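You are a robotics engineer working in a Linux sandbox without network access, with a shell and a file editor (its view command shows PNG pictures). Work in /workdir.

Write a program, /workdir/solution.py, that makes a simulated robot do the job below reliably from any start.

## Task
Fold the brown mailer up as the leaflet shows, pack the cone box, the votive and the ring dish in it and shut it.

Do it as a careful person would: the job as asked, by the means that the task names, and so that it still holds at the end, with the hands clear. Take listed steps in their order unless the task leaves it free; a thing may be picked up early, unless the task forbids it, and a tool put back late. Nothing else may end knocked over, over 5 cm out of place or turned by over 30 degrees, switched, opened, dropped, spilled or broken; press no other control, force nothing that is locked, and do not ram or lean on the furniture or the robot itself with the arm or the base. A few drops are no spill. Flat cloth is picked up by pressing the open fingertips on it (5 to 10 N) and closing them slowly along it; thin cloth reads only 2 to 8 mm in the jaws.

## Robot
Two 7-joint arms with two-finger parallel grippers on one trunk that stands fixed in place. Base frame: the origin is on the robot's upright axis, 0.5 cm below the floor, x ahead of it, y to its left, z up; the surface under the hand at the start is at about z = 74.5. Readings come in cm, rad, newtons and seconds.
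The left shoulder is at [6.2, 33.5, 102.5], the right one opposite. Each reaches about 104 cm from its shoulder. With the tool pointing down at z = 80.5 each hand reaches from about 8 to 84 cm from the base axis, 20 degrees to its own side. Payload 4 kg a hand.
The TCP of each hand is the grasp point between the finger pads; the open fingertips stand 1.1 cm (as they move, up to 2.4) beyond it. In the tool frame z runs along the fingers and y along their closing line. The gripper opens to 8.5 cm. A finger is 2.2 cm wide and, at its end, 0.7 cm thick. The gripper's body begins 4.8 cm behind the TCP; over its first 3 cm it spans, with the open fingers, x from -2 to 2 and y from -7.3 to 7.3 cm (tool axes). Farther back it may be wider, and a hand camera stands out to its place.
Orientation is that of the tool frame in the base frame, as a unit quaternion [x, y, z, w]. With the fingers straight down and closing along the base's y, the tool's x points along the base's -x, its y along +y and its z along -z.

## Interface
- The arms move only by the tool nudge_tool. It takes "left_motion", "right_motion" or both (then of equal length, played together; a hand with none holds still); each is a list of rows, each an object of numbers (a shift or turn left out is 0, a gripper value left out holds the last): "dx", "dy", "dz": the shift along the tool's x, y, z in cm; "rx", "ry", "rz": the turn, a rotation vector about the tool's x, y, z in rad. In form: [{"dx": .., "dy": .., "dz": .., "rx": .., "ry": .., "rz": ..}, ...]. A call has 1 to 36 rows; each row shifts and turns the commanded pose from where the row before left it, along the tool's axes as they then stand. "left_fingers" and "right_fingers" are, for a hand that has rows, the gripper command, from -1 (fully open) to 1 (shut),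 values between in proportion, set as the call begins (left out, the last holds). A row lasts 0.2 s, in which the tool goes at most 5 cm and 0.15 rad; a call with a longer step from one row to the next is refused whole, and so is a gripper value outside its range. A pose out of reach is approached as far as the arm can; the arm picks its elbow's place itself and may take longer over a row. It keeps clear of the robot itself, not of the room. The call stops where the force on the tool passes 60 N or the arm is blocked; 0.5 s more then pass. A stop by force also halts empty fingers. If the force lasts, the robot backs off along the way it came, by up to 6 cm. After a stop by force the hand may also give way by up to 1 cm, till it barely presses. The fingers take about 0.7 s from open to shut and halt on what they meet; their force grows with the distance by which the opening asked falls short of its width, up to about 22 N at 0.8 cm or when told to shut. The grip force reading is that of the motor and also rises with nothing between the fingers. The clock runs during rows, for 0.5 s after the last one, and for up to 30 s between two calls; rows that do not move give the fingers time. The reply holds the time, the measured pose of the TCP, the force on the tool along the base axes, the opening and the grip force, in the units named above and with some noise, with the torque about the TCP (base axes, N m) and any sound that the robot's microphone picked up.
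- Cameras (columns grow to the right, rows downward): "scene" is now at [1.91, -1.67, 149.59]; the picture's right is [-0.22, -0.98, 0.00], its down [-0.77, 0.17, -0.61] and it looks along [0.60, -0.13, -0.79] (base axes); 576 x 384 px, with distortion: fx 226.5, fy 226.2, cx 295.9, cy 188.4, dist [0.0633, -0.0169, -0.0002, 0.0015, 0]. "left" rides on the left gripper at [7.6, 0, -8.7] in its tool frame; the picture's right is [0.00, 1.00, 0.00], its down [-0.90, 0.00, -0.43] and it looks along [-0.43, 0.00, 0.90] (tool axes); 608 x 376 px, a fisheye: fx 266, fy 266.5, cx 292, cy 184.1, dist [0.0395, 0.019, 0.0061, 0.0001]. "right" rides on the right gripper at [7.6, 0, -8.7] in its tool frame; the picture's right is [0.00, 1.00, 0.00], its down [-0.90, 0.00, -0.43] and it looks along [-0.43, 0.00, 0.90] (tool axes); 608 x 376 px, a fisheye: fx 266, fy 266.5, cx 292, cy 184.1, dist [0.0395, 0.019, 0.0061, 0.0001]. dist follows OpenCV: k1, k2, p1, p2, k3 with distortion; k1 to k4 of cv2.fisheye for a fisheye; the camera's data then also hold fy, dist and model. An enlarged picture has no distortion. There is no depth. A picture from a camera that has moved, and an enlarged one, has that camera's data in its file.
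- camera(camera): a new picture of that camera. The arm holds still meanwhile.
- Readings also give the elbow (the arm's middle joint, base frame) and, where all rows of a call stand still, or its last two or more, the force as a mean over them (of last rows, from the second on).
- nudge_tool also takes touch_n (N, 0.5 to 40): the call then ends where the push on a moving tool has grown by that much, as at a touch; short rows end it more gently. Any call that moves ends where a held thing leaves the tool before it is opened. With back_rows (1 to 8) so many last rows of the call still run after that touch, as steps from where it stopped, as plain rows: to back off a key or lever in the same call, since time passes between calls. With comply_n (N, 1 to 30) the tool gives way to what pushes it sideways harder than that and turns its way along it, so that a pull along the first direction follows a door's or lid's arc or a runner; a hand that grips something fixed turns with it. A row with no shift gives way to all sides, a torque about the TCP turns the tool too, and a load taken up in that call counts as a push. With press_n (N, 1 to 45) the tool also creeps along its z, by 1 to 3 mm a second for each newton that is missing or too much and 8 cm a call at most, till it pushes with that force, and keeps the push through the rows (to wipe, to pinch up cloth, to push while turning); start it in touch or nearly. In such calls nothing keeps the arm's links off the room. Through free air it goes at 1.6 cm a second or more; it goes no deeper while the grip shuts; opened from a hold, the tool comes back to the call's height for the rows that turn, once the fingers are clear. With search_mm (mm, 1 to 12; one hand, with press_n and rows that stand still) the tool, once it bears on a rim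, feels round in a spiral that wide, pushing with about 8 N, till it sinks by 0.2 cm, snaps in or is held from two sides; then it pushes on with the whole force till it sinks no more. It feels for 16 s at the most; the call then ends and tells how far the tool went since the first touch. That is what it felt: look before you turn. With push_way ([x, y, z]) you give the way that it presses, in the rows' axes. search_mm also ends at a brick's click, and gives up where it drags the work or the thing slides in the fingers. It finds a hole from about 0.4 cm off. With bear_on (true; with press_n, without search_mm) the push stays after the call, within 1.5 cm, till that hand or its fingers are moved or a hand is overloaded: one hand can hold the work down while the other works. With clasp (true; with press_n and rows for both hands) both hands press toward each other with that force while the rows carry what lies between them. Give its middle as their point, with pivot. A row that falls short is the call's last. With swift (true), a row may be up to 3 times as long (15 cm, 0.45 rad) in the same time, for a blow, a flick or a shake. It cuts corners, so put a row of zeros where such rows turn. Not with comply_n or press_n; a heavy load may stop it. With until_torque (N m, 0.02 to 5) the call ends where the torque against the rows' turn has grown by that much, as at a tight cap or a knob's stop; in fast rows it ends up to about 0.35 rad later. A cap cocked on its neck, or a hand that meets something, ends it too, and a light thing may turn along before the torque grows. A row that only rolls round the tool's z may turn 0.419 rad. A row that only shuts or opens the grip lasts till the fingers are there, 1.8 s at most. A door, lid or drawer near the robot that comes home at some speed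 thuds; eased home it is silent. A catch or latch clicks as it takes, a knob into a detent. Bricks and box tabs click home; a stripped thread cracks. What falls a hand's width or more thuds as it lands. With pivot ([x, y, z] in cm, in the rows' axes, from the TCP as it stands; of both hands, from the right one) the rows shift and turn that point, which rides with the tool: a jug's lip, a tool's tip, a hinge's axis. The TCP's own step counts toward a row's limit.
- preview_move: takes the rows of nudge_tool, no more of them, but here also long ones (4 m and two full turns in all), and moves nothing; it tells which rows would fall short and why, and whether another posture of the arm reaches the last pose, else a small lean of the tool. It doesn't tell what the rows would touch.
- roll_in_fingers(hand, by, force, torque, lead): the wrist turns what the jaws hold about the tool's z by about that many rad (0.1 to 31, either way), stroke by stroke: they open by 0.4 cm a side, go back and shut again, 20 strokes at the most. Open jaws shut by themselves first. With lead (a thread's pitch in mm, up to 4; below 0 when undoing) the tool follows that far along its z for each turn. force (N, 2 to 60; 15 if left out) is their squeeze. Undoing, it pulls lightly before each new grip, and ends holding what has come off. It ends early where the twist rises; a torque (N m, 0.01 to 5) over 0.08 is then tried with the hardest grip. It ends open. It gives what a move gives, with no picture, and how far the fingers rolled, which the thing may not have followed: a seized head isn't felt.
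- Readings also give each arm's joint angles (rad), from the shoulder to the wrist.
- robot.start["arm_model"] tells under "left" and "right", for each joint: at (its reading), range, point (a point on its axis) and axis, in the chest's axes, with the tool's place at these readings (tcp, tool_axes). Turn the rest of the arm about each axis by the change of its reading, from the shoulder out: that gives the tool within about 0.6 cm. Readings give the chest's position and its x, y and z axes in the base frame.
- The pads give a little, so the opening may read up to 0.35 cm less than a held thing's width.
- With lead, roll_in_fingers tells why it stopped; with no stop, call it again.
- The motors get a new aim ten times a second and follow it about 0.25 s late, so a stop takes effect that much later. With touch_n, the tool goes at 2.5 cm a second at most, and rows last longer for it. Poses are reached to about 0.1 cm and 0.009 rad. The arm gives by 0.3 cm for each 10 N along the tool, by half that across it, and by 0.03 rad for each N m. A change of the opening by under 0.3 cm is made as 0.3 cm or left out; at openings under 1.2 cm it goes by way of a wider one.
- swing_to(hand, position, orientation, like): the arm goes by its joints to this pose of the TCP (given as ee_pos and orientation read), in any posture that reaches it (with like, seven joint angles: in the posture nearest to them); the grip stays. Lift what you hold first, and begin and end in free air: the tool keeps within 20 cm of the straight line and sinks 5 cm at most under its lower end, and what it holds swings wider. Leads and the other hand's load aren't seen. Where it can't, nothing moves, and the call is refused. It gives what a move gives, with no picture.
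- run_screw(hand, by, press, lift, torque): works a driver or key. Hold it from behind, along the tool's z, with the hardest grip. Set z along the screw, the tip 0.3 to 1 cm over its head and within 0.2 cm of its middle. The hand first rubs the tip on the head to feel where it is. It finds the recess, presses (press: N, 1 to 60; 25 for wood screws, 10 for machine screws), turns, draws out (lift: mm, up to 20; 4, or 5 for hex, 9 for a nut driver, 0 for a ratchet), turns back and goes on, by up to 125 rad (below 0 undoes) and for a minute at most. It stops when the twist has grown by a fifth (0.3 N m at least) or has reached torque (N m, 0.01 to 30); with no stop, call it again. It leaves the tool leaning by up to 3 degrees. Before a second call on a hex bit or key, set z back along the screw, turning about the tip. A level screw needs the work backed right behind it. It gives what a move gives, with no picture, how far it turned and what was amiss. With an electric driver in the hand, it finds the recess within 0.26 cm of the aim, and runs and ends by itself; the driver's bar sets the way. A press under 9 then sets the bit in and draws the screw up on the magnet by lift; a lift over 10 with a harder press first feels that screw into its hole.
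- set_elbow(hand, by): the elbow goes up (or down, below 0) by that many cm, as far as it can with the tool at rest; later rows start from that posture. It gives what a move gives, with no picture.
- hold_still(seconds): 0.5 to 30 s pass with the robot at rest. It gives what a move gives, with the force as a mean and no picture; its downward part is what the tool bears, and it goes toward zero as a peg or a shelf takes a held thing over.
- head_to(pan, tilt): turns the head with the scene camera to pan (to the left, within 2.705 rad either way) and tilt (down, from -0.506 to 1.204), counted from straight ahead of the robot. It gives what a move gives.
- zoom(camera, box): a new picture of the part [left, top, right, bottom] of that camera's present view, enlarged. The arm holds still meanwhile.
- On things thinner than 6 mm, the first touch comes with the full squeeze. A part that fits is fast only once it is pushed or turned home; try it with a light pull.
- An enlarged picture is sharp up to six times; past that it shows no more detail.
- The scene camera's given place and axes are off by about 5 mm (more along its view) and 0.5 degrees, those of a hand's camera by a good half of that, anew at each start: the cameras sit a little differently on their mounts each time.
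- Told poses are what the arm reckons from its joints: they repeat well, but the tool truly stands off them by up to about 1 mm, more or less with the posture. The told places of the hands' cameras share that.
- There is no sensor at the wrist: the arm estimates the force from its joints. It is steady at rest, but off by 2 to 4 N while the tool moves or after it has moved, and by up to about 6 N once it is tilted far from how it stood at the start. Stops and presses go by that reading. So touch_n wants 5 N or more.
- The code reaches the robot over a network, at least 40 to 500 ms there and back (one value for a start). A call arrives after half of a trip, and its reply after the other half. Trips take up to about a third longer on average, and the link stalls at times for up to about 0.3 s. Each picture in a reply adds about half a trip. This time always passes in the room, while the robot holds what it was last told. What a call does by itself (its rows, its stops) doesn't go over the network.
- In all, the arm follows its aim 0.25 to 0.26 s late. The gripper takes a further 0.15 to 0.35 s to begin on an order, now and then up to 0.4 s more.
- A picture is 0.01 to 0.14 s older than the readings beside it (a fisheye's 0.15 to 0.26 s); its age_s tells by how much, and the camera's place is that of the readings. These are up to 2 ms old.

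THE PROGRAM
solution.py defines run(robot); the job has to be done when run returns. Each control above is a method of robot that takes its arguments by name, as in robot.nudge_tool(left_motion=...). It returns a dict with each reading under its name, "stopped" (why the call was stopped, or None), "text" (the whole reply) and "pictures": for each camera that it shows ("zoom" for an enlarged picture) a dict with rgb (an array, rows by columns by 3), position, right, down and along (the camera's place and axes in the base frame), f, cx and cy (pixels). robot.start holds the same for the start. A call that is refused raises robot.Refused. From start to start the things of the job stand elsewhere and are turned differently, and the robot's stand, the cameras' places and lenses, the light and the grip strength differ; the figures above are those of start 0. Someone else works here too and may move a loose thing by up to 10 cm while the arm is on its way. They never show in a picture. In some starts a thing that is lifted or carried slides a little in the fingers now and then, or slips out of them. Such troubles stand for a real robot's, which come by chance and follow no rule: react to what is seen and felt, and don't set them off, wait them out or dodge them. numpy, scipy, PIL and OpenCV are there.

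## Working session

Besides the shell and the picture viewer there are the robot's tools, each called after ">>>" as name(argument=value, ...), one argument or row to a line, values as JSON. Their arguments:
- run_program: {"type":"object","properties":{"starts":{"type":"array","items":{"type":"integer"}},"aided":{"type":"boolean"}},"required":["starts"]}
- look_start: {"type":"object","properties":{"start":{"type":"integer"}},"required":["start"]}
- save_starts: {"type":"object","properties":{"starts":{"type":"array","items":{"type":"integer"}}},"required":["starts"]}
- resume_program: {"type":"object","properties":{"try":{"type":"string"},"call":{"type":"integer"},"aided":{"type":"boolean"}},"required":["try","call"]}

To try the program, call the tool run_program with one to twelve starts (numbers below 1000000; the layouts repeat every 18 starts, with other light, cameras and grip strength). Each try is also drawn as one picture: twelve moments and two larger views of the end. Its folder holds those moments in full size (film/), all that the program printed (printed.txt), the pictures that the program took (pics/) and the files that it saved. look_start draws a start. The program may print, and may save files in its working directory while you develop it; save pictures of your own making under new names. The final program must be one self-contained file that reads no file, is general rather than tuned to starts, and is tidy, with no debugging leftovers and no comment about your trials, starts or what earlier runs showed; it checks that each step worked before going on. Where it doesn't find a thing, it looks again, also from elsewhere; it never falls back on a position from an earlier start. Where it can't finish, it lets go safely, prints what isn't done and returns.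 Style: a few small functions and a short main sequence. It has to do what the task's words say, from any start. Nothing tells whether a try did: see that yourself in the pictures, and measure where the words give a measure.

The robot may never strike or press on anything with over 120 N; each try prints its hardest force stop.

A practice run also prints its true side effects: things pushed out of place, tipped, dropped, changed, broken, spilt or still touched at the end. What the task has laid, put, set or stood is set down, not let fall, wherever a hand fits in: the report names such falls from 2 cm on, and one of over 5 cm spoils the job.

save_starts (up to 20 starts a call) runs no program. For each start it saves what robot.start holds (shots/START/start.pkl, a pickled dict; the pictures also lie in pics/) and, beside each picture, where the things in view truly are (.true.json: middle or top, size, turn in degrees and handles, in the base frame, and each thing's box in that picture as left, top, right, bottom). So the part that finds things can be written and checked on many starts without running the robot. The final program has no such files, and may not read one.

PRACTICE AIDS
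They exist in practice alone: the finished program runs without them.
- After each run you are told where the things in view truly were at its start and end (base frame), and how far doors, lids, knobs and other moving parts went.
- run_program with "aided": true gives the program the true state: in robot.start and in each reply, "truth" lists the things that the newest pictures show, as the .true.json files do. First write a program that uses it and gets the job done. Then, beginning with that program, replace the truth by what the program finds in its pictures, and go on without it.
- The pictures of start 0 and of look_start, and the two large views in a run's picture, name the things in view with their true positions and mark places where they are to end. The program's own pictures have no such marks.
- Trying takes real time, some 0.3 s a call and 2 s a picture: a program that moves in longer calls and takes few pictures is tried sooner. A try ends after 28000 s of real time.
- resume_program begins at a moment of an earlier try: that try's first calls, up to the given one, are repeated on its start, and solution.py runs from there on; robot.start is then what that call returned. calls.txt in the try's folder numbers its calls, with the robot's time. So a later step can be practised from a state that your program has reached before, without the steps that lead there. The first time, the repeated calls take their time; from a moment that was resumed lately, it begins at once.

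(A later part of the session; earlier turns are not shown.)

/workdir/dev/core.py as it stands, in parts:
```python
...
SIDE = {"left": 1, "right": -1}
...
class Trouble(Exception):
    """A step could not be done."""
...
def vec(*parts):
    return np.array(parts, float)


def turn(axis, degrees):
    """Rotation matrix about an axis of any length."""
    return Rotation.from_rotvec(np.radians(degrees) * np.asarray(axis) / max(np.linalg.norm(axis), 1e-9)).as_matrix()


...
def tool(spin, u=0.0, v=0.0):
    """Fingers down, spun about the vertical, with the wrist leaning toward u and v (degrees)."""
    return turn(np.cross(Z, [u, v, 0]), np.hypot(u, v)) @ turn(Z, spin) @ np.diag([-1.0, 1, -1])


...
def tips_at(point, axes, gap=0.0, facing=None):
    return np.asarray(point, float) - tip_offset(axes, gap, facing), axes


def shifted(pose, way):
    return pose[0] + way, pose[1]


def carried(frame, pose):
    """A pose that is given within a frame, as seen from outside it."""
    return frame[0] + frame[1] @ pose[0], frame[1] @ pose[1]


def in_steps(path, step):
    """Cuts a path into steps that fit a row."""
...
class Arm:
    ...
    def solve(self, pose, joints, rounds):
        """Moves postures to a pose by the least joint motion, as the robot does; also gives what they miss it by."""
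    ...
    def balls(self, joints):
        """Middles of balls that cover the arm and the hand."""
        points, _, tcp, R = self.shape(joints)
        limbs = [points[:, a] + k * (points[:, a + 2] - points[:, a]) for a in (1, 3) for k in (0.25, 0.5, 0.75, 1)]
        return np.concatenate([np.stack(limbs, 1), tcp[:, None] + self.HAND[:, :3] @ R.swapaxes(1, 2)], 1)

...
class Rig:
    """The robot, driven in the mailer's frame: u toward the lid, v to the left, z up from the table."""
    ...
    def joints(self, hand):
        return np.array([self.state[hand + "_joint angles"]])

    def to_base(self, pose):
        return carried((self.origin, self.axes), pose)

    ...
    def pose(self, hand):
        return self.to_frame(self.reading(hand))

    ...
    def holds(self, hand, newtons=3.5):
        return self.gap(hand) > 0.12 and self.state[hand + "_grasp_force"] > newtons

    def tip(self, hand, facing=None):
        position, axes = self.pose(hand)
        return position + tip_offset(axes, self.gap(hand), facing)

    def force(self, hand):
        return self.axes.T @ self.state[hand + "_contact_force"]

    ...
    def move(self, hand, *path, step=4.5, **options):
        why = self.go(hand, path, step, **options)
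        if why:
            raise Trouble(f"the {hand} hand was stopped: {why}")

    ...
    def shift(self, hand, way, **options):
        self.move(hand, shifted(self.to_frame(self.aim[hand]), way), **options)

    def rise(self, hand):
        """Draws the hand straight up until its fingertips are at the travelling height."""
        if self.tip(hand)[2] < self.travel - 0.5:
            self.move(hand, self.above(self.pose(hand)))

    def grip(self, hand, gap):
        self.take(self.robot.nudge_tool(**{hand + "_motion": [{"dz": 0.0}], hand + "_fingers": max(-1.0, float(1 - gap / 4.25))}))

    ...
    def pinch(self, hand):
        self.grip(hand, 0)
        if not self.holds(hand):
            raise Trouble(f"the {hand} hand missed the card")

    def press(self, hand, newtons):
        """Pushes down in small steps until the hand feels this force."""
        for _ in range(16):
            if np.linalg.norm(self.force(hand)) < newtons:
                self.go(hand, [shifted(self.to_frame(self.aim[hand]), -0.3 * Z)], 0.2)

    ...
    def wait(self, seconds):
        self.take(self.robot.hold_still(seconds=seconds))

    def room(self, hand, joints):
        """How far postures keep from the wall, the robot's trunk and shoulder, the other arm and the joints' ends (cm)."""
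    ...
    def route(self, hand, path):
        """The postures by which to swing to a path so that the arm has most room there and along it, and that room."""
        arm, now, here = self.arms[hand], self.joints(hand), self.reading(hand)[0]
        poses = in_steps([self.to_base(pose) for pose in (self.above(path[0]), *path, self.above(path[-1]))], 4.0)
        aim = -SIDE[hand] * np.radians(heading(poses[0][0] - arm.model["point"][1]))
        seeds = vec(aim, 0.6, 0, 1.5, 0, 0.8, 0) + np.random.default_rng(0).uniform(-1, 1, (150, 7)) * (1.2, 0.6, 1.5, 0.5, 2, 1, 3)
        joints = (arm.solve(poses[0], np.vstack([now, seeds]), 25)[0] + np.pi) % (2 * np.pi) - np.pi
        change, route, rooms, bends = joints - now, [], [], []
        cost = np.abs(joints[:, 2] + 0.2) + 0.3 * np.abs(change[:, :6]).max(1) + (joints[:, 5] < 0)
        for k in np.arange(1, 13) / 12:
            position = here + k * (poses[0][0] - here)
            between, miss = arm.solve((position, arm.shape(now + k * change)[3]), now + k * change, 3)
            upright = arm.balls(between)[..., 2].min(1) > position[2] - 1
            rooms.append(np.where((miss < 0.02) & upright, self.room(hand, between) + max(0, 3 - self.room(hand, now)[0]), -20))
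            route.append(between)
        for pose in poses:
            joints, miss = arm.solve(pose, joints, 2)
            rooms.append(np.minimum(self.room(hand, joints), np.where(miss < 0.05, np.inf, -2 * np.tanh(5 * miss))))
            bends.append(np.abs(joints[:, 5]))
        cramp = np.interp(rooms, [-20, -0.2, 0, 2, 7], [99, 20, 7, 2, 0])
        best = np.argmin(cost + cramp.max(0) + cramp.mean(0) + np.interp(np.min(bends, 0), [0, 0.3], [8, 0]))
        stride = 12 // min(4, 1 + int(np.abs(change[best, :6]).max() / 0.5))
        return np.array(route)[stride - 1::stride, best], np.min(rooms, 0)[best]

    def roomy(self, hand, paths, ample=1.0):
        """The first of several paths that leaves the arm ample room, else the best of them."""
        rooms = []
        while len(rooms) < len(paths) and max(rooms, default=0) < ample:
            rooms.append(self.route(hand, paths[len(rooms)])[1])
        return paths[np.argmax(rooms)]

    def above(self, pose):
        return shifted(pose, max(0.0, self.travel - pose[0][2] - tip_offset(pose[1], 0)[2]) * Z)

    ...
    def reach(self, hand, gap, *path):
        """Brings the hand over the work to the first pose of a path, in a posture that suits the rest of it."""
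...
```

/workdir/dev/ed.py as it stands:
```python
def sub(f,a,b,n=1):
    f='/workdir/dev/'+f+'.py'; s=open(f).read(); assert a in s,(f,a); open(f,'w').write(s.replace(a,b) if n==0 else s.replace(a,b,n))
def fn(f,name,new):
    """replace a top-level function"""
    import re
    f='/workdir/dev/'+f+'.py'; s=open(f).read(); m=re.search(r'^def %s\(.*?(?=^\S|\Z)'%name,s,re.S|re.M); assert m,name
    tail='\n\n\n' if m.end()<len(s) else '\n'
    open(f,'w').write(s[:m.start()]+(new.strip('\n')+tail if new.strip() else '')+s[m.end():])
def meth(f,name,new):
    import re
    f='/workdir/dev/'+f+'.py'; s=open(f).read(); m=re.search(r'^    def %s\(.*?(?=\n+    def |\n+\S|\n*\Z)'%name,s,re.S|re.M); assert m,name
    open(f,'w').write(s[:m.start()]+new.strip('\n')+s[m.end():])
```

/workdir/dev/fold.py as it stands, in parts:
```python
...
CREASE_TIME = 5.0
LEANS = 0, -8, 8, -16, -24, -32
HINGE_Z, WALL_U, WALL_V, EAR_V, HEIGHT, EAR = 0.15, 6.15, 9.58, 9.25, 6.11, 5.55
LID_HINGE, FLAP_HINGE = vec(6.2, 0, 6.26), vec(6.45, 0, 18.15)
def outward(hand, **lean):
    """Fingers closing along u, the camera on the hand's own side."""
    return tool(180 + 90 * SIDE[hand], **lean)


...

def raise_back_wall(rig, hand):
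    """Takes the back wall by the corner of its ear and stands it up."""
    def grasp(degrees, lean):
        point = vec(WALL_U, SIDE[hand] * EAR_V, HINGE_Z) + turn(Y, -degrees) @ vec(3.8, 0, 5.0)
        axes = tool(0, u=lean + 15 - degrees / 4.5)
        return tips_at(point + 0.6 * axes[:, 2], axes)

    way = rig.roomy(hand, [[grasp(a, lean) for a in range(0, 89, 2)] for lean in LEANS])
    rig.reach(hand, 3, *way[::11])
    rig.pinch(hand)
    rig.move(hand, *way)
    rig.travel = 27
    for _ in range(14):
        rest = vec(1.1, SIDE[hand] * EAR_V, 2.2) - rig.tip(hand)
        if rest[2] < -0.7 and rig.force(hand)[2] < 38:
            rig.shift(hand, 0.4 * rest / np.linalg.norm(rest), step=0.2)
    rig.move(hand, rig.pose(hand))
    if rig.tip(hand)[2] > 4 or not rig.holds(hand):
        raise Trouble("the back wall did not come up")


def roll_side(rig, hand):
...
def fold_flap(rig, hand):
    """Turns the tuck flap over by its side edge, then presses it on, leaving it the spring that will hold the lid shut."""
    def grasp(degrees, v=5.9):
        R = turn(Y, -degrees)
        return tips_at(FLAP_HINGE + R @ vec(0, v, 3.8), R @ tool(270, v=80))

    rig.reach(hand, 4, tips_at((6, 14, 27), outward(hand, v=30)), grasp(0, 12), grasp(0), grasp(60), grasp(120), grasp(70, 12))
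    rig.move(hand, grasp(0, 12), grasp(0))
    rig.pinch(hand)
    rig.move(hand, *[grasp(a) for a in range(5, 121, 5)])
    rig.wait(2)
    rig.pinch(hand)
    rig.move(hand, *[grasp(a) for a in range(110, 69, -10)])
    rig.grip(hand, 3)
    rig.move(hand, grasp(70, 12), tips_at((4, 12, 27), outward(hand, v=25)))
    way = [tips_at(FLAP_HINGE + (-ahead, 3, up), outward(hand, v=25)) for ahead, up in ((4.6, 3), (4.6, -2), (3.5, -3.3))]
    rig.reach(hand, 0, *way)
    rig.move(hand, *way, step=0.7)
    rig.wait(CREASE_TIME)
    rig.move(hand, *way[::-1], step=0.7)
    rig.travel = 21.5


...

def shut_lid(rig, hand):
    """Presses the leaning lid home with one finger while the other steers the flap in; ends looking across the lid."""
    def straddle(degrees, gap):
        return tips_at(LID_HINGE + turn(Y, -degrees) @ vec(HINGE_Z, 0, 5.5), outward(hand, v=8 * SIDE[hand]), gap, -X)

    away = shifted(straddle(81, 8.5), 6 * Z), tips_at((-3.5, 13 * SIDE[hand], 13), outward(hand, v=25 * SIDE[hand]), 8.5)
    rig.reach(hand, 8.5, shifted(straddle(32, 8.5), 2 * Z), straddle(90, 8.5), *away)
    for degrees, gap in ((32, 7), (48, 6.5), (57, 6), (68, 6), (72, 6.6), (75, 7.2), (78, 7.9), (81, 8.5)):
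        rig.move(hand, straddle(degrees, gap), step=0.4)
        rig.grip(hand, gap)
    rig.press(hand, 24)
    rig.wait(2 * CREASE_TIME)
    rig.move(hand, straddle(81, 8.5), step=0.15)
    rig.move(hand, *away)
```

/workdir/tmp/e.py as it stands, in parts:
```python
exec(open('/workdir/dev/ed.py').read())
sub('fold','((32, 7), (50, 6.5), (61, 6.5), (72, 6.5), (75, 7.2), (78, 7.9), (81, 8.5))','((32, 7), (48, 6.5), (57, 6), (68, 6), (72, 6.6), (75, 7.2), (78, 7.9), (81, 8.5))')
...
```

```bash
cd /workdir && cat dev/t10.py; echo ----; cat dev/t12.py; echo ----; cat dev/s dev/l dev/r; echo; cat tmp/c4.py; grep -n "raise_back_wall" runs/086_start48/log.txt | cut -c1-200 | tail -30
```

```text
def trial(g):
    g.wait(0.5); true_frame(g); g.origin[2] = g.robot.T['brown mailer']['centre'][2] - 0.15; g.travel = 27; g.ride('right')
    log(g.origin, g.tip('right'))
    log(roll_side(g, 'left'))
----

def trial(g):
    h='right'; g.wait(0.5); true_frame(g); g.origin[2]=73.95; g.travel=27; g.ride('left')
    def press(n):
        for _ in range(14):
            if g.force(h)[2] < n: g.shift(h, -0.3 * Z, step=0.2)
    g.grip(h, 1.4)
    press(40)
    for _ in range(3):
        g.grip(h, 0.65); press(45); g.wait(1)
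        if g.clicks: break
        g.grip(h, 1.3); press(40); g.wait(1)
----
#!/bin/bash
# short summary of a run
/workdir/dev/l "$@" | grep -E 'runs/|  check|slide by|heard|Trouble:|Error|REFUSED|close look|END' | sed 's/.*runs\//\n/; s/fold_//; s/check //; s/  */ /g; s/\[ /[/g; s/ 0\. *\]/]/; s/! heard://; s/-1\.00/ok/; s/close look.*/pick/; s/\(slide by [^]]*\]\).*/\1/; s/click, click/CC/' | grep -v -E ' ok$' | tr '\n' ';' | sed 's/;;/\n/g'; echo
#!/bin/bash
# l [run[_start]]
if [ -z "$1" ]; then n=$(ls /workdir/runs | cut -d_ -f1 | sort -n | tail -1); else n=$(printf %03d $((10#$1))); fi
for d in /workdir/runs/${n}_start${2:-*}; do echo $d; cat $d/log.txt; done
#!/bin/bash
# r run start hand n : first n lines of that hand's roll_side
/workdir/dev/l $1 $2 | awk -v h="$3" '$0 ~ "roll_side . ?"h"\\[" && !f {f=1} f{print}' | grep -v -E '^   room' | head -$4 | sed -E 's/roll_side //; s/ W l\[[^F]*F\[[^]]*\]/ W/; s/ M=[^ ]*t0//; s/ [lr]lw=[-0-9]*//' | cut -c1-110

import glob,re,sys
for f in sorted(sum([glob.glob('runs/%03d*/log.txt'%int(a)) for a in sys.argv[1:]],[])):
    S={}; out=[]; k=0; last=''
    for l in open(f):
        S.update(re.findall(r' (\w+)=(\S+)',l)); w=l.split()
        if len(w)<3: continue
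        if w[1]=='raise_back_wall': k=1; last='%s z%s F%s'%(S.get('bw'),re.search(r',([-\d.]+)\]w',l)[1],re.search(r',([-\d]+)\]( |$)',l.split('F')[1])[1])
        elif k==1 and w[1]!='pinch': out.append(last); k=2
        elif k==2 and (w[1] in('pinch','slide') or w[1:3] in (['hold_wall','P'],['let_go','G'])): out.append((w[1][0] if w[2]!='P' else 'B')+S.get('bw','?'))
        if k==2 and w[1]=='roll_side': out.append('R'+S['bw']+' grip '+re.search(r'/(\d+)',l)[1]); break
    print(f.split('/')[1].replace('start',''),*out[-16:])
180:168 raise_back_wall G r[8.7,-14.0,11.1]w3.01/0 F[-1,0,2]
182:169 raise_back_wall S r[10.0,-9.2,11.0]w3.01/0 F[-1,-1,0] M=0.2,0.2,0.2y0t0
183:170 raise_back_wall  r[9.9,-9.3,4.7]w3.01/0 F[-2,0,2] M=0.0,0.2,0.2y0t0
185:172 raise_back_wall  r[3.6,-9.6,5.3]w0.31/16 F[6,-2,3] bw=56 row=1 M=-0.2,0.0,0.2y-2t0
186:173 raise_back_wall  r[2.4,-9.3,4.4]w0.31/16 F[6,-2,7] bw=72 rbe=89 M=0.0,0.0,0.2y-2t0
187:174 raise_back_wall  r[2.2,-9.3,4.1]w0.31/16 F[5,-2,8] bw=75
188:175 raise_back_wall  r[1.9,-9.3,3.7]w0.31/16 F[2,-2,10] bw=80 rbe=88
189:176 raise_back_wall  r[1.6,-9.3,3.4]w0.31/16 F[1,-2,11] bw=83
190:177 raise_back_wall  r[1.5,-9.3,3.1]w0.31/16 F[0,-2,10] bw=87
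191:178 raise_back_wall  r[1.2,-9.3,2.7]w0.31/16 F[-2,-3,11] bw=92 rbe=89 M=0.0,0.0,0.2y-1t0
192:179 raise_back_wall  r[1.2,-9.3,2.8]w0.28/16 F[2,-0,2] bw=91 rbe=88 M=0.0,0.0,0.2y-1t1
```

```bash
cd /workdir && python3 tmp/c4.py 086 085 2>&1 | tail -30; grep -n "shut_lid\|tip_lid" runs/086_start72/log.txt | cut -c1-170 | head -40
```

```text
085_38 None z11.1 F-0 90 z2.9 F0 l90 p90 B91 l91 s90 B91 s90 B91 s90 B91 R91 grip 33
085_42 None z11.1 F0 90 z2.7 F1 l90 p90 B90 l90 s90 B90 s90 B90 R90 grip 21
085_44 None z11.1 F1 89 z2.7 F1 l89 p89 B90 l91 s90 B92 s91 B91 s90 B91 R91 grip 32
085_46 None z11.0 F1 91 z3.0 F1 l91 p91 B92 l92 s92 B92 s92 B92 s91 B92 l45 l45
085_50 None z11.1 F-2 89 z2.7 F-0 l89 p89 B90 l90 s88 B90 s89 B90 s88 B90 R90 grip 25
085_72 None z11.0 F2 89 z2.7 F1 l89 p88 B89 l89 s88 B89 s89 B89 R89 grip 22
085_75 None z11.0 F-0 89 z2.6 F1 l89 p89 B89 l89 s89 B89 R89 grip 17
085_78 None z11.0 F1 88 z2.8 F-0 l89 p89 B89 l90 s88 B88 R88 grip 31
085_80 None z11.1 F1 89 z2.8 F2 l89 p89 B90 l90 s89 B90 R90 grip 20
085_82 None z11.1 F1 90 z2.9 F1 l90 p90 B90 l90 s89 B90 s90 B90 s89 B90 R90 grip 21
086_101 None z11.1 F1 88 z2.8 F1 l88 p88 B89 l89 s88 B89 R89 grip 28
086_107 None z11.1 F1 92 z2.7 F1 l92 p91 B92 l92 s91 B92 s91 B92 s91 B92 R92 grip 26
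086_46 None z11.0 F1 92 z2.9 F1 l92 p92 B92 l92 s92 B92 s92 B92 s92 B92 s90 B92 R92 grip 33
086_48 None z11.1 F2 91 z2.8 F2 l91 p91 B92 l92 s91 B92 s92 B92 R92 grip 17
086_72 None z11.0 F2 88 z2.8 F1 l88 p88 B89 l89 s88 B88 s88 B88 R88 grip 22
086_80 None z11.1 F2 90 z2.9 F2 l89 p89 B90 l90 s89 B90 s89 B90 s89 B90 R90 grip 19
086_85 None z11.1 F0 90 z2.7 F0 l90 p90 B91 l91 s90 B91 s90 B91 s90 B91 s89 B91 R91 grip 34
086_86 None z11.1 F-1 90 z2.8 F2 l90 p90 B92 l92 s92 B92 s92 B92 s90 B92 R92 grip 22
086_88 None z11.1 F-2 90 z2.6 F2 l90 p90 B92 l92 s92 B92 s92 B92 s92 B92 R92 grip 26
086_91 None z11.1 F0 89 z2.8 F5 l89 p88 B89 l89 s87 B88 s88 B88 s87 B89 R89 grip 33
086_94 None z11.0 F3 88 z2.9 F3 l88 p88 B89 l89 s88 B89 s88 B89 s88 B89 R89 grip 32
086_97 None z11.1 F-1 91 z2.7 F0 l91 p91 B92 l92 s90 B92 s91 B92 s90 B92 R92 grip 23
570:512 tip_lid G l[0.1,22.0,23.5]w1.60/0 F[1,0,0] M=0.2,0.2,0.2y0t0
572:513 tip_lid S l[3.2,11.0,22.4]w1.60/0 F[0,1,1]
573:514 tip_lid S l[6.3,0.0,21.4]w1.60/0 F[-0,2,1]
574:515 tip_lid  l[6.3,0.0,19.4]w1.60/0 F[0,-1,1]
575:516 tip_lid  l[-3.4,0.0,12.0]w1.72/2 F[-1,1,6] l=57 tf=95 ring=2.8,-4.2,1.2t0
576:517 tip_lid W l[-3.4,0.0,12.0]w1.72/3 F[-0,0,5] r[0.5,-22.0,23.5]w0.00/21 F[2,-3,4] tf=94
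577:518 tip_lid G l[-3.4,0.2,13.2]w8.52/0 F[1,-0,3] l=39 tf=84
578:519 shut_lid  l[-3.4,0.2,22.8]w8.52/0 F[-0,1,1] l=33
580:520 shut_lid S l[-0.9,0.0,22.8]w8.52/0 F[-0,-0,2] bw=91
581:521 shut_lid  l[-0.8,-0.1,13.0]w8.52/0 F[-0,0,2] l=32 tf=85
582:522 shut_lid  l[-0.1,0.1,11.5]w8.52/0 F[-1,1,1] tf=95
583:523 shut_lid G l[0.1,-0.1,11.4]w7.24/4 F[-1,1,2] l=28 tf=102 M=0.2,0.0,0.2y0t0
584:524 shut_lid  l[-0.5,-0.1,11.1]w7.45/9 F[2,1,10] l=32 M=0.2,0.2,0.2y0t0
585:525 shut_lid G l[-1.0,-0.1,10.3]w6.44/1 F[-1,-1,2] l=44 tf=115 M=0.0,0.2,0.2y0t0
587:526 shut_lid  l[-1.2,-0.1,9.9]w6.44/2 F[-1,-1,6] l=48 tf=113
588:527 shut_lid G l[-1.1,-0.2,9.9]w6.15/3 F[-1,-0,5] l=49 tf=117
589:528 shut_lid  l[-1.7,-0.2,9.2]w6.15/4 F[-1,0,5] l=58 tf=114
590:529 shut_lid G l[-1.7,-0.2,9.1]w6.15/2 F[-1,0,5] l=59
591:530 shut_lid  l[-2.0,-0.2,8.6]w6.21/4 F[-0,2,4] l=65 tf=113
592:531 shut_lid G l[-2.0,-0.2,8.9]w6.68/1 F[-3,1,2] l=62 tf=104
593:532 shut_lid  l[-2.1,-0.2,8.7]w6.80/4 F[1,1,11]
594:533 shut_lid G l[-2.1,-0.1,9.1]w7.33/1 F[-0,-1,3] l=58 tf=99
595:534 shut_lid  l[-2.9,-0.2,7.7]w7.33/1 F[2,1,3] l=75 tf=84 M=-0.2,0.0,0.2y0t0
596:535 shut_lid G l[-3.1,-0.2,7.8]w7.96/1 F[-0,0,3] l=73 M=-0.2,0.2,0.2y0t0 ring=2.2,-4.4,1.2t0 cone=-3.5,0.0,1.3t0
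597:536 shut_lid  l[-3.3,-0.2,7.4]w8.01/2 F[2,-1,5] l=78 tf=82
598:537 shut_lid G l[-3.4,-0.2,7.6]w8.52/1 F[-0,-1,4] l=76 tf=81
609:548 shut_lid W l[-2.7,-0.2,6.3]w8.60/0 F[-1,6,27] r[0.5,-22.0,23.6]w0.00/22 F[1,-2,2] l=85.7 tf=60
610:549 shut_lid  l[-3.4,-0.2,7.5]w8.52/0 F[-1,-0,1] l=78 tf=67 voti=2.4,4.2,1.4t0
611:550 shut_lid  l[-3.4,12.8,13.1]w8.48/0 F[1,0,3] l=54 tf=69
612:  check shut_lid 1.00
613:554 shut_lid  l[-2.8,12.6,22.8]w8.48/0 F[1,1,2] M=0.2,0.2,0.2y0t0
615:555 shut_lid S l[-1.9,6.3,22.9]w8.48/0 F[0,0,2]
616:556 shut_lid S l[-0.8,0.0,22.7]w8.48/0 F[-1,-1,1]
617:557 shut_lid  l[-0.9,-0.1,13.0]w8.48/0 F[-1,-0,2]
618:558 shut_lid  l[-0.1,0.1,11.6]w8.52/0 F[-0,1,2] l=57 tf=80 M=0.8,0.2,0.2y-1t0
619:559 shut_lid G l[-0.1,0.0,11.1]w7.04/1 F[-1,0,2] l=60 tf=82 M=1.5,0.2,0.2y-1t0 cone=-1.7,0.1,1.3t0
620:560 shut_lid  l[-1.1,0.0,10.3]w7.00/0 F[-0,0,-0] l=57 M=1.8,0.2,0.2y-1t0
621:561 shut_lid G l[-1.1,0.0,10.2]w6.56/1 F[-0,0,-0] tf=86
622:562 shut_lid  l[-1.4,0.0,9.6]w6.53/0 F[-0,-0,2] l=62 tf=84
623:563 shut_lid G l[-1.4,0.0,9.5]w6.09/1 F[-0,1,2] l=63 tf=85
```

```bash
cd /workdir && cat > tmp/p.py <<'EOF'
exec(open('/workdir/dev/ed.py').read())
fn('fold','raise_back_wall','''
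def raise_back_wall(rig, hand):
    """Takes the back wall by the corner of its ear, turns it up until the ear meets the floor, and eases it back a little."""
    def grasp(degrees, lean):
        axes = tool(0, u=lean + 15 - degrees / 4.5)
        return tips_at(hinge + turn(Y, -degrees) @ vec(3.8, 0, 5.0) + 0.6 * axes[:, 2], axes)

    hinge, ease = vec(WALL_U, SIDE[hand] * EAR_V, HINGE_Z), turn(Y, 4.5)
    way = rig.roomy(hand, [[grasp(a, lean) for a in range(0, 89, 2)] for lean in LEANS])
    rig.reach(hand, 3, *way[::11])
    rig.pinch(hand)
    rig.move(hand, *way)
    rig.travel = 27
    for _ in range(16):
        rest = vec(0.8, hinge[1], 1.6) - rig.tip(hand)
        if rest[2] < -0.7 and rig.force(hand)[2] < 38:
            rig.shift(hand, 0.4 * rest / np.linalg.norm(rest), step=0.2)
    rig.move(hand, carried((hinge - ease @ hinge, ease), rig.pose(hand)))
    if rig.tip(hand)[2] > 4.2 or not rig.holds(hand):
        raise Trouble("the back wall did not come up")
''')
sub('core',"upright = arm.balls(between)[..., 2].min(1) > position[2] - 1","upright = (arm.balls(between)[..., 2].min(1) > position[2] - 1) & (np.abs(joints[:, 1]) > 0.08)")
sub('fold',"R @ tool(270, v=80)","R @ tool(270, v=87)")
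sub('fold',"grasp(60), grasp(120), grasp(70, 12))","grasp(55), grasp(110), grasp(65, 12))")
sub('fold',"""range(5, 121, 5)])
    rig.wait(2)""","""range(5, 111, 5)])
    rig.wait(CREASE_TIME)""")
sub('fold',"range(110, 69, -10)","range(105, 64, -10)")
sub('fold',"rig.move(hand, grasp(70, 12),","rig.move(hand, grasp(65, 12),")
fn('fold','shut_lid','''
def shut_lid(rig, hand):
    """Presses the leaning lid home with one finger while the other steers the flap in; ends looking across the lid."""
    def straddle(degrees, gap, lean=0):
        return tips_at(LID_HINGE + turn(Y, -degrees) @ vec(HINGE_Z, 0, 5.5), outward(hand, u=-lean, v=8 * SIDE[hand]), gap, -X)

    away = shifted(straddle(81, 8.5), 6 * Z), tips_at((-3.5, 13 * SIDE[hand], 13), outward(hand, v=25 * SIDE[hand]), 8.5)
    rig.reach(hand, 8.5, shifted(straddle(40, 8.5, 10), 3 * Z), straddle(73, 6.2, 10), straddle(90, 8.5), *away)
    rig.move(hand, straddle(40, 8.5, 10), step=0.4)
    for degrees, gap, lean in ((40, 7.2, 10), (50, 6.6, 10), (57, 6.2, 10), (72, 6.2, 10), (75, 7.2, 6), (78, 7.9, 0), (81, 8.5, 0)):
        rig.move(hand, straddle(degrees, gap, lean), step=0.4)
        rig.grip(hand, gap)
    rig.press(hand, 24)
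    rig.wait(2 * CREASE_TIME)
    rig.move(hand, straddle(81, 8.5), step=0.15)
    rig.move(hand, *away)
''')
EOF
python3 tmp/p.py && dev/b t7 && dev/d18 2>&1 | tail -22 | cut -c1-200
```

```text
0 [47 -16] > [53 -5] 5 S[53 -8]5 
1 [36 -20] > [47 -9] 5 S[47 -9]5 
2 [40 -21] > [53 -6] 5 S[53 -6]5 [cone r [-1 -40] y32 l10 STAGE [-3 -17]] 
3 [48 -6] > [53 -4] 5 S[53 -4]5 
4 [46 -16] > [53 -9] 5 S[53 -9]5 [cone r [-5 -39] y42 l10 STAGE [-3 -17]] 
5 [45 -10] > [53 -4] 5 S[53 -4]5 
6 [40 -19] > [51 -13] 10 S[51 -13]10 hold_wall.l 0.1 (other, (1.3, 7, 4.0)); worst -20.0 job/fold_lid/fold_flap.l ('play', 13.1)
7 [47 -19] > [53 -4] 5 S[53 -4]5 [cone r [-3 -43] y92 l15 STAGE [-13 0]] 
8 [33 -9] > [52 -13] 5 S[49 -11]0 raise_back_wall.r -0.4 (mast, (-0.4, 3.0)); hold_wall.l -2.0 (Sother, (-2.5, 10, 5.0)); front_ear.r 0.0 (Smast, (0.3, 3.0)); [cone r [6 -24] y76 l10 STAGE [-13 0]] wo
9 [43 -7] > [53 -6] 5 S[53 -6]5 
10 [55 20] > [56 10] 5 S[56 12]15 roll_side.r 0.0 (mast, (0, 2.0)); wing.r 0.1 (wall, (0.1, 7.0)); worst -0.3 fold_sides/lock_side/roll_side.r ('mast', (-0.3, 2.0))
11 [43 -7] > [53 -4] 5 S[53 -4]5 
12 [56 2] > [53 -4] 5 S[53 -1]5 
13 [56 2] > [53 -4] 5 S[53 -4]5 [ring r [17 -21] y22 l10 STAGE [-3 -17]] worst -1.8 job/survey/park.r ('wall', (-1.8, 3.0))
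14 [51 -19] > [53 -4] 5 S[53 -4]5 back_ear.l -0.2 (other, (-0.2, 13, 13.0)); [cone r [-8 -40] y38 l10 STAGE [-3 -17]] worst -0.6 fold/fold_back_ear/crease.l ('other', (-0.6, 13.0, 13.0))
15 [52 -12] > [53 -4] 5 S[53 -4]5 hold_wall.l 0.1 (Sother, (0.1, 11, 5.0)); worst -0.9 job/fold_sides/hold_wall.l ('other', (-0.9, 13.0, 5.0))
16 [38 -25] > [54 -13] 5 S[53 -16]5 
17 [44 -16] > [53 -4] 5 S[53 -4]5 
```

```bash
cd /workdir && cat dev/d18; cat dev/dry2.py | head -120
```

```text
#!/bin/bash
cd /workdir; export OMP_NUM_THREADS=1; python3 tmp/d7.py 0 1 2 3 4 5 6 7 8 > tmp/o0 2>&1 & python3 tmp/d7.py 9 10 11 12 13 14 15 16 17 > tmp/o1 2>&1; wait; cat tmp/o0 tmp/o1 | sed 's/\. / /g; s/\.\]/]/g; s/\[ */[/g; s/  */ /g'
exec(open('/workdir/dev/dry.py').read())
import traceback
R=[]; THR=1.5; ROOMS=[]
def reach(self, hand, gap, *path):
    self.rise(hand); self.grip(hand, gap)
    full=[self.above(path[0]), *path, self.above(path[-1])]
    route, room = self.route(hand, path); st=traceback.extract_stack(); name=st[-2].name if st[-2].name!='pry' else st[-3].name
    ROOMS.append((room,name.replace('fold_','')+'.'+hand[0]))
    if room<THR:
        arm=self.arms[hand]; q=route[-1:]; W=[(v if not isinstance(v,tuple) else v[0],'S'+k,v) for j in route for k,v in parts(self,hand,j[None]).items()]
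        for pose in in_steps([self.to_base(p) for p in full],4.0):
            q,m=arm.solve(pose,q,2); W+=[(v if not isinstance(v,tuple) else v[0],k,v) for k,v in parts(self,hand,q).items()]+([(-20,'miss',float(m[0].round(2)))] if m[0]>0.05 else [])
        R.append(f"{ROOMS[-1][1]} {room:.1f} {min(W,key=lambda w:w[0])[1:]};".replace('.0,',',').replace("'",''))
    for joints, position, axes in zip(route, *self.arms[hand].shape(route)[2:]):
        self.take(self.robot.swing_to(hand=hand, position=position.tolist(), like=joints.tolist(), orientation=Rotation.from_matrix(axes).as_quat().tolist()))
        self.aim[hand] = self.reading(hand)
    self.move(hand, path[0])
Rig.reach=reach
```

```bash
cd /workdir && cat tmp/d7.py; cat dev/dry.py; grep '^8' tmp/o0
```

```text
exec(open('/workdir/dev/dry2.py').read()); THR=0.15
def search(v,shape,mid,r=100): return (g.true,1) if shape is BLANK else (None,float(np.linalg.norm(vec(*g.T[shape.name]['centre'][:2])-mid[:2])<r))
def find(g,e,shape,views):
    if shape is BLANK: return g.true[0].copy(),g.true[1]
    t=g.T[shape.name]; return vec(*t['centre'][:2],g.origin[2]),turn(Z,t['yaw']+90*(shape is CONE_BOX))
Eyes.look=lambda s,*c: s.first
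Eyes.fit=lambda s,v,sh,pose,**k:(pose,99)
def job(g,e):
    v=survey(g,e); a,b=(work_spot(g,v,c) for c in (SIDES_ROOM,LID_ROOM)); log('spot',(a[0],round(heading(a[1][:,0])))); fold_flat(g,e); fold_sides(g,e,a); pack(g,e); fold_lid(g,e,b); tip_lid(g,'left'); shut_lid(g,'left')
def fold(rig,eyes,step,hand,*a): step(rig,hand)
_put,_pick=put,pick
def pick(g,e,shape,plan): g.cur=shape; return _pick(g,e,shape,plan)
def put(g,plan):
    _put(g,plan); P,Q=plan.path[-1]; Q=Q@plan.grasp[1].T; P=P-Q@plan.grasp[0]; p,Rr=g.to_base((P,Q)); g.T[g.cur.name]=dict(centre=p,yaw=heading(Rr[:,0])-90*(g.cur is CONE_BOX))
    if len(plan.path)==6: R.append(f'[{g.cur.name[:4]} {plan.hand[0]} {plan.pose[0][:2].round()} y{heading(plan.pose[1][:,0]):.0f} l{np.degrees(np.arccos(-plan.grasp[1][2,2])):.0f}'+(f' STAGE {P[:2].round()}]' if len(plan.path)==6 else ']'))
def log(*a):
    if a[0]=='spot': R.append(f'S{a[1][0][:2]}{a[1][1]}')
_bare=bare; _plans=plans; LAST=[]
def plans(*a): LAST[:]=a; return _plans(*a)
def cause(self,hand,path):
    route, room = self.route(hand, path); arm=self.arms[hand]; q=route[-1:]; W=[(v if not isinstance(v,tuple) else v[0],'S'+k,v) for j in route for k,v in parts(self,hand,j[None]).items()]
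    for i,pose in enumerate(in_steps([self.to_base(p) for p in [self.above(path[0]), *path, self.above(path[-1])]],4.0)):
        q,m=arm.solve(pose,q,2); W+=[(v if not isinstance(v,tuple) else v[0],k+str(i),v) for k,v in parts(self,hand,q).items()]+([(-99+i,'miss'+str(i),0)] if m[0]>0.05 else [])
    w=min(W,key=lambda w:w[0]); return f"{room:.0f}{w[1]}"+(f"b{w[2][1]:.0f}" if isinstance(w[2],tuple) else '')
for n in map(int,sys.argv[1:]):
    g=setup(n); g.true=g.origin.copy(),g.axes.copy(); T0=dict(g.T); R.clear(); t=time.time()
    def bare(views,P):
        L=(P-g.true[0])@g.true[1]
        return _bare(views,P) if P.ndim>2 else _bare(views,P)|np.array([cv2.pointPolygonTest(np.float32(1.08*BLANK.outline),(float(a),float(b)),False)>0 for a,b,_ in L])|np.any([(np.linalg.norm((P-T0[x.shape.name]['centre'])[:,:2],axis=1)<4.6)&(g.T[x.shape.name] is not T0[x.shape.name]) for x in GOODS],0)
    try: job(g,Eyes(g.robot))
    except Trouble as x: 
        P=list(_plans(*LAST)); R.append(f'FAIL {x} {LAST[1][:2].round()} y{LAST[2]:.0f} spots {len(LAST[3])} plans {len(P)}: '+' '.join(f"{p.hand[0]}{len(p.path)}:{cause(g,p.hand,p.path[3:0:-1]+p.path)}" for p in P[:10]))
    print(n,g.true[0][:2].round(),'>',g.origin[:2].round(),round(heading(g.axes[:,0])),*R,'worst %.1f %s'%(g.robot.worst,g.robot.why) if g.robot.worst<0 else '',flush=True)
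"""kinematic stand-in for the robot"""
import pickle, json, glob, sys, time
src = ''.join(open(f'/workdir/dev/{n}.py').read() for n in ('core','see','fold','pack','main') if glob.glob(f'/workdir/dev/{n}.py'))
exec(compile(src,'src','exec'))
np.set_printoptions(precision=2, suppress=True, linewidth=200)
def log(*a): pass
def truth(n):
    T={}
    for f in glob.glob(f'/workdir/shots/{n}/pics/*.true.json'):
        d=json.load(open(f)); d=d if isinstance(d,list) else d.get('things',d)
        for t in d: T[t['name']]=t
    return T
class Dry:
    class Refused(Exception): pass
    def __init__(s,n):
        s.start=pickle.load(open(f'/workdir/shots/{n}/start.pkl','rb')); s.st={k:v for k,v in s.start.items()}
        s.arms={h:Arm(s.start['arm_model'][h],vec(*s.start['chest position'])) for h in SIDE}; s.st['text']='click'; s.st['stopped']=None; s.rig=None; s.worst=99
    def put(s,h,p,R,q):
        s.st[h+'_ee_pos']=list(p); s.st[h+'_orientation']=list(Rotation.from_matrix(R).as_quat()); s.st[h+'_joint angles']=list(q)
    def nudge_tool(s,**k):
        s.st['stopped']=None
        for h in SIDE:
            if h+'_fingers' in k: s.st[h+'_gripper_width']=max(0.2,4.25*(1-k[h+'_fingers'])); s.st[h+'_grasp_force']=20
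            rs=k.get(h+'_motion',[])
            if 'touch_n' in k: rs=rs[:int(len(rs)*0.55)]; s.st['stopped']='force'
            for r in rs:
                p=vec(*s.st[h+'_ee_pos']); R=Rotation.from_quat(s.st[h+'_orientation']).as_matrix()
                d=[r.get(a,0) for a in ('dx','dy','dz','rx','ry','rz')]
                p=p+R@d[:3]; R=R@Rotation.from_rotvec(d[3:]).as_matrix()
                q,m=s.arms[h].solve((p,R),np.array([s.st[h+'_joint angles']]),3)
                s.put(h,p,R,q[0])
                w=s.rig.room(h,q)[0] if m[0]<0.02 else -20
                if w<s.worst:
                    import traceback
                    s.worst=w; s.why='/'.join([f.name for f in traceback.extract_stack()][-6:-3])+'.'+h[0]+' '+str(min(parts(s.rig,h,q).items(),key=lambda kv:np.ravel(kv[1])[0]))
        return dict(s.st)
    def swing_to(s,hand,position,orientation,like):
        s.st['stopped']=None; s.put(hand,position,Rotation.from_quat(orientation).as_matrix(),like); return dict(s.st)
    def hold_still(s,seconds): s.st['stopped']=None; return dict(s.st)
def parts(g,hand,joints):
    arm, other = g.arms[hand], OTHER[hand]
    balls, others = arm.balls(joints), g.arms[other].balls(g.joints(other))[0]
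    x, y, z = balls.transpose(2, 0, 1)
    D=cdist(balls.reshape(-1, 3), others) - Arm.RADII
    gaps = dict(wall=balls @ g.wall[0] - g.wall[1]-Arm.CORNERS, mast=np.hypot(x + 2, y) - 8, bar=np.maximum(x - 14, z - 90), other=D.min(1).reshape(x.shape) - 1)
    out={k:(round((v-Arm.RADII).min(),1),int((v-Arm.RADII).argmin())) for k,v in gaps.items()}
    out['other']+=(int(D[out['other'][1]].argmin()),)
    out['play']=round(25*arm.play(joints)[0],1); return {k:tuple(map(float,v)) if isinstance(v,tuple) else float(v) for k,v in out.items()}
def explain(g,hand,path):
    route,room=g.route(hand,path); print('room',room)
    arm=g.arms[hand]; q=route[-1:]
    for j in route: print(' swing',j,parts(g,hand,j[None]))
    for i,pose in enumerate(in_steps([g.to_base(p) for p in path],4.0)):
        q,m=arm.solve(pose,q,2)
        if i%3==0: print(' path',q[0],m.round(3),parts(g,hand,q))
def setup(n):
    r=Dry(n); g=Rig(r); r.rig=g; T=truth(n); m=T['brown mailer']
    g.origin=vec(*m['centre'][:2],T['votive']['foot_top_z'][0]); g.axes=turn(Z,m['yaw']+90); g.T=T
    return g
def explain_rows(g,hand,path):
    arm=g.arms[hand]; q=g.joints(hand)
    for i,pose in enumerate(in_steps([g.to_base(p) for p in [g.pose(hand),*path]],4.0)):
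        q,m=arm.solve(pose,q,2)
        if i%2==0: print(' rows',q[0],m.round(3),parts(g,hand,q))

_reach=Rig.reach
VERB=[0]
def reach(self,hand,gap,*path):
    try: _reach(self,hand,gap,*path)
    except Trouble:
        if VERB[0]: explain(self,hand,[self.above(path[0]),*path,self.above(path[-1])])
        raise
Rig.reach=reach
def from_run(g,run,call=None):
    L=open(f'/workdir/runs/{run}/joints.txt').read().strip().split('\n')
    w=(L[-1] if call is None else [l for l in L if l.startswith(f'{call} ')][0]).split()
    for h in SIDE:
        q=np.array([[float(x) for x in w[w.index(h[0])+1].split(',')]]); _,_,p,R=g.arms[h].shape(q); g.robot.put(h,p[0],R[0],q[0])
    g.state=dict(g.robot.st); g.aim={h:g.reading(h) for h in SIDE}
8 [33. -9.] > [ 52. -13.] 5 S[ 49. -11.]0 raise_back_wall.r -0.4 (mast, (-0.4, 3.0)); hold_wall.l -2.0 (Sother, (-2.5, 10, 5.0)); front_ear.r 0.0 (Smast, (0.3, 3.0)); [cone r [  6. -24.] y76 l10 STAGE [-13.   0.]] worst -3.7 job/fold_sides/hold_wall.l ('other', (-3.7, 13.0, 5.0))
```

```bash
cd /workdir && grep -n "room\|Trouble" runs/086_start80/log.txt | tail -14 | cut -c1-150; tail -12 runs/086_start80/log.txt | cut -c1-200; cat > tmp/d8.py <<'EOF'
import sys
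src_=open('/workdir/tmp/d7.py').read()
a,b=src_.split("for n in map(int,sys.argv[1:]):")
exec(a)
_r2=Rig.reach; NAMES=sys.argv[1].split(','); sys.argv=sys.argv[1:]
def reach(self,hand,gap,*path):
    name=traceback.extract_stack()[-2].name
    if name in NAMES:
        self.rise(hand); route,room=self.route(hand,path); print(name,hand,'room %.1f'%room, 'now',self.joints(hand)[0]); arm=self.arms[hand]; q=route[-1:]
        for j in route: print('  s',j,'%.1f'%self.room(hand,j[None])[0])
        for i,pose in enumerate(in_steps([self.to_base(p) for p in [self.above(path[0]),*path]],4.0)):
            q,m=arm.solve(pose,q,2)
            if i%5==0: print('  p',q[0],m.round(3),'%.1f'%self.room(hand,q)[0])
    _r2(self,hand,gap,*path)
Rig.reach=reach
exec("for n in map(int,sys.argv[1:]):"+b)
EOF
python3 tmp/d8.py fold_flap 6 | cut -c1-200 & python3 tmp/d8.py raise_back_wall,hold_wall 8 | head -32 | cut -c1-200; wait
```

```text
222:   room 0.2 3 [-1.36 -0.47 -1.24  1.93 -0.47  1.27 -3.01]
232:   room 1.5 4 [ 0.62  0.12  0.11  1.78 -0.01  1.25 -0.61]
242:   room 1.2 2 [ 0.01  0.2  -0.04  1.68  0.01  1.26  1.42]
261:   room -0.2 1 [-0.02  0.   -0.11  1.94  0.06  0.94 -0.21]
305:   room 3.2 3 [-0.33  0.17 -0.88  1.81  0.32  1.04 -0.77]
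321:   room 1.2 3 [-0.26  0.6  -1.38  1.62  0.83  1.3  -1.13]
380:   room 4.4 2 [ 0.19  0.41 -0.21  1.35 -0.12  1.33  1.32]
385:   room 4.0 2 [-0.44 -0.07 -0.21  1.94 -0.26  1.17  1.79]
393:   room 2.9 2 [ 0.39 -0.01  0.35  1.95  0.05  0.98 -0.18]
411:   room 4.3 2 [-0.43 -0.09 -0.2   1.95 -0.26  1.17  1.77]
420:   room 10.7 3 [-0.3   0.63 -1.43  1.62  0.83  1.34 -1.1 ]
439:   room 12.6 3 [ 0.2   0.41 -0.2   1.34 -0.13  1.34  1.34]
449:   room 0.7 3 [ 0.9  -0.03  0.85  1.95  0.07  0.98 -0.19]
459:Trouble: the right hand was stopped: stopped in row 2 (right hand): the arm was blocked (upper arm on something outside); the commanded pose is no
413 pick  r[10.1,-22.6,9.6]w8.52/0 F[0,1,2]
   ! the right upper arm leant on something, up to 9 N
  close look [ 10.02 -23.02   0.  ] 81.16213716092707 54 planned [ 10.14 -22.86   0.  ] 81.61297227228226
415 pick  r[10.5,-22.4,7.4]w8.52/0 F[1,1,3]
   ! the right upper arm leant on something, up to 57 N | stopped in row 2 (right hand): the arm was blocked (upper arm on something outside); the commanded pose is now the measured one
Trouble: the right hand was stopped: stopped in row 2 (right hand): the arm was blocked (upper arm on something outside); the commanded pose is now the measured one trial/run/pack/pick/move
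416 let_go  l[0.0,22.0,29.0]w0.00/17 F[0,1,-2]
417 let_go G l[0.0,22.0,29.0]w1.48/0 F[1,1,-2]
418 let_go  r[10.5,-22.4,7.4]w8.52/0 F[1,1,3]
419 let_go G r[10.5,-22.4,7.4]w8.52/0 F[1,1,3]
420 let_go  r[10.4,-22.4,28.2]w8.48/0 F[2,2,2]
END bw=89 lbe=90 llw=0 l=0 rbe=90 rfe=90 riw=96 rlw=0 row=90 rwt=83 tf=0 M=0.0,0.2,0.2y-1t0 liw=86 low=90 lwt=93 lfe=90 fw=89 ring=2.6,-4.3,1.7t0 voti=2.9,4.2,1.7t2
fold_flap left room 10.2 now [ 0.25  0.32 -0.22  1.46 -0.11  1.24  0.97]
  s [ 0.18  0.46 -0.2   1.45 -0.43  1.01 -1.91] 16.4
  p [ 0.18  0.46 -0.2   1.45 -0.43  1.01 -1.91] [0.] 16.4
  p [-0.28  0.62 -0.56  1.79 -1.07  0.74 -1.07] [0.03] 15.6
  p [-0.44  1.14 -0.81  1.86 -1.48  0.79 -0.28] [0.01] 11.5
  p [-0.38  1.18 -0.84  1.91 -1.67  0.75  0.47] [0.] 11.1
  p [-0.34  1.21 -0.77  1.97 -1.78  0.84  1.3 ] [0.] 10.8
  p [-0.29  1.26 -0.67  1.95 -1.78  0.96  2.03] [0.] 10.2
  p [-0.44  1.18 -0.71  2.02 -1.67  0.91  1.29] [0.] 11.1
fold_flap left room 6.9 now [ 0.37  0.45 -0.06  1.4  -0.38  1.07 -2.02]
  s [ 0.46  0.56 -0.21  1.24 -0.22  1.05 -2.29] 10.5
  p [ 0.46  0.56 -0.21  1.24 -0.22  1.05 -2.29] [0.] 10.5
  p [ 0.43  0.69 -0.23  1.42 -0.24  0.75 -2.18] [0.] 7.2
6 [ 40. -19.] > [ 51. -13.] 10 S[ 51. -13.]10 reach.l 0.1 (other, (1.3, 7, 4.0)); worst -20.0 job/fold_lid/fold_flap.l ('play', 13.1)
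hold_wall left room 6.9 now [ 0.55  0.58 -0.19  1.78 -0.49  0.67 -1.62]
  s [ 0.95  0.43  0.09  2.03 -0.47  0.58 -1.78] 6.9
  p [ 0.95  0.43  0.09  2.03 -0.47  0.58 -1.78] [0.] 6.9
  p [ 0.82  0.67 -0.07  2.07 -0.61  0.3  -1.58] [0.] 7.9
raise_back_wall right room -0.4 now [-2.18 -0.53 -2.06  2.13 -0.64  0.85 -1.34]
  s [-2.23 -0.76 -1.96  1.91 -0.75  1.24 -2.06] 9.6
  s [-2.32 -1.   -1.86  1.68 -0.85  1.64 -2.76] 3.9
  p [-2.32 -1.   -1.86  1.68 -0.85  1.64 -2.76] [0.] 3.9
  p [-1.98 -0.98 -1.78  2.14 -1.05  1.24 -2.64] [0.01] 2.3
hold_wall left room -2.0 now [ 1.05  0.2   0.22  1.7  -0.3   1.12 -2.01]
  s [ 0.8   0.29 -0.16  1.58  0.04  1.18  0.05] -2.5
  s [ 0.54  0.34 -0.54  1.6   0.37  1.14  2.11] -2.0
  p [ 0.54  0.34 -0.54  1.6   0.37  1.14  2.11] [0.] -2.0
  p [ 0.66  0.58 -0.38  1.9   0.62  0.65  1.82] [0.01] -1.2
  p [ 0.66  0.79 -0.27  1.76  0.68  0.57  1.73] [0.01] 3.7
hold_wall right room 3.0 now [-1.82 -0.8  -1.29  1.79 -0.91  1.4   0.61]
  s [-1.8  -0.41 -1.74  1.79 -0.46  1.07  0.18] 3.9
  p [-1.8  -0.41 -1.74  1.79 -0.46  1.07  0.18] [0.] 3.9
  p [-2.16 -0.62 -2.18  2.1  -0.92  0.58  0.58] [0.02] 3.6
hold_wall right room 7.1 now [ 0.07  0.3   0.08  1.51 -0.15  1.33  1.6 ]
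  s [ 0.14  0.21 -0.1   1.73 -0.24  1.15 -1.72] 7.7
  p [ 0.14  0.21 -0.1   1.73 -0.24  1.15 -1.72] [0.] 7.7
  p [ 0.12  0.49 -0.14  2.03 -0.32  0.58 -1.55] [0.01] 8.9
  p [ 0.02  0.71 -0.18  1.96 -0.29  0.47 -1.38] [0.01] 7.1
hold_wall left room 10.9 now [ 0.24  0.44 -0.2   1.51 -0.11  1.1   1.11]
  s [ 0.59  0.56 -0.2   1.4  -0.07  1.01 -2.37] 10.9
  p [ 0.59  0.56 -0.2   1.4  -0.07  1.01 -2.37] [0.] 10.9
  p [ 0.59  0.78 -0.19  1.6  -0.06  0.6  -2.32] [0.] 14.5
8 [33. -9.] > [ 52. -13.] 5 S[ 49. -11.]0 reach.r -0.4 (mast, (-0.4, 3.0)); reach.l -2.0 (Sother, (-2.5, 10, 5.0)); reach.r 0.0 (Smast, (0.3, 3.0)); [cone r [  6. -24.] y76 l10 STAGE [-13.   0.]] wors
```

```bash
cd /workdir && for r in 086_start80 085_start80 085_start44; do grep -A1 "   room" runs/$r/log.txt | grep -v '^--' | paste - - | grep -E 'raise_back|hold_wall' | head -4 | cut -c1-90; done; sed -i 's/np.abs(joints\[:, 1\]) > 0.08/np.abs(joints[:, 1]) > 0.00/' dev/core.py;  python3 tmp/d8.py raise_back_wall,hold_wall 8 | head -16 | cut -c1-200; sed -i 's/np.abs(joints\[:, 1\]) > 0.00/np.abs(joints[:, 1]) > 0.08/' dev/core.py
```

```text
   room 7.8 1 [ 0.71  0.44 -0.21  1.99 -0.23  0.58 -2.  ]	152 hold_wall S l[-7.1,3.1,11.1]
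   room 4.2 1 [ 0.03  0.55 -0.26  1.79 -0.    1.04  2.58]	161 raise_back_wall S r[9.9,-9.2
   room 1.6 1 [ 0.87  0.3  -0.07  1.56  0.18  1.13  2.3 ]	173 hold_wall S l[2.2,8.6,27.1]w
   room 3.2 3 [-0.33  0.17 -0.88  1.81  0.32  1.04 -0.77]	281 hold_wall S r[-1.9,-9.4,27.1
   room 7.7 1 [ 0.71  0.44 -0.21  1.99 -0.23  0.58 -1.99]	152 hold_wall S l[-7.1,3.0,11.1]
   room 4.1 1 [ 0.04  0.55 -0.26  1.79 -0.    1.04  2.58]	161 raise_back_wall S r[9.8,-9.2
   room 1.7 1 [ 0.87  0.3  -0.07  1.57  0.18  1.13  2.31]	173 hold_wall S l[2.2,8.7,27.1]w
   room 2.7 4 [-0.4   0.2  -0.94  1.8   0.34  1.04 -0.72]	270 hold_wall S r[-1.7,-9.3,27.1
   room 8.2 1 [ 0.8   0.45 -0.08  2.   -0.35  0.58 -1.87]	160 hold_wall S l[-7.1,3.0,11.1]
   room 4.1 1 [ 0.08  0.57 -0.2   1.79 -0.04  1.02  2.62]	169 raise_back_wall S r[9.9,-9.2
   room 1.4 1 [ 0.76  0.32 -0.2   1.58  0.23  1.11  2.28]	182 hold_wall S l[2.2,8.7,27.1]w
   room 2.2 2 [ 1.12  0.28  1.26  1.83 -0.37  1.01  0.35]	292 hold_wall S r[-2.0,-9.3,27.0
hold_wall left room 6.9 now [ 0.55  0.58 -0.19  1.78 -0.49  0.67 -1.62]
  s [ 0.95  0.43  0.09  2.03 -0.47  0.58 -1.78] 6.9
  p [ 0.95  0.43  0.09  2.03 -0.47  0.58 -1.78] [0.] 6.9
  p [ 0.82  0.67 -0.07  2.07 -0.61  0.3  -1.58] [0.] 7.9
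raise_back_wall right room 3.7 now [ 0.76  0.38  0.67  2.17 -0.36  0.7  -1.69]
  s [ 0.47  0.44  0.29  1.99 -0.18  0.87 -0.32] 11.5
  s [ 0.17  0.52 -0.11  1.87 -0.02  0.99  1.06] 10.0
  s [-0.11  0.6  -0.5   1.81  0.15  1.01  2.43] 3.7
  p [-0.11  0.6  -0.5   1.81  0.15  1.01  2.43] [0.] 3.7
  p [ 0.22  0.49 -0.32  2.26  0.34  0.44  2.05] [0.02] 5.9
hold_wall left room 2.0 now [ 1.05  0.2   0.22  1.7  -0.3   1.12 -2.01]
  s [0.94 0.29 0.01 1.61 0.16 1.1  2.29] 4.7
  p [0.94 0.29 0.01 1.61 0.16 1.1  2.29] [0.] 4.7
  p [0.96 0.54 0.05 1.91 0.23 0.56 2.17] [0.01] 4.6
  p [0.89 0.76 0.09 1.77 0.21 0.47 2.13] [0.01] 5.7
hold_wall right room 3.6 now [ 0.6   0.14  0.27  1.82  0.06  0.94 -0.37]
```

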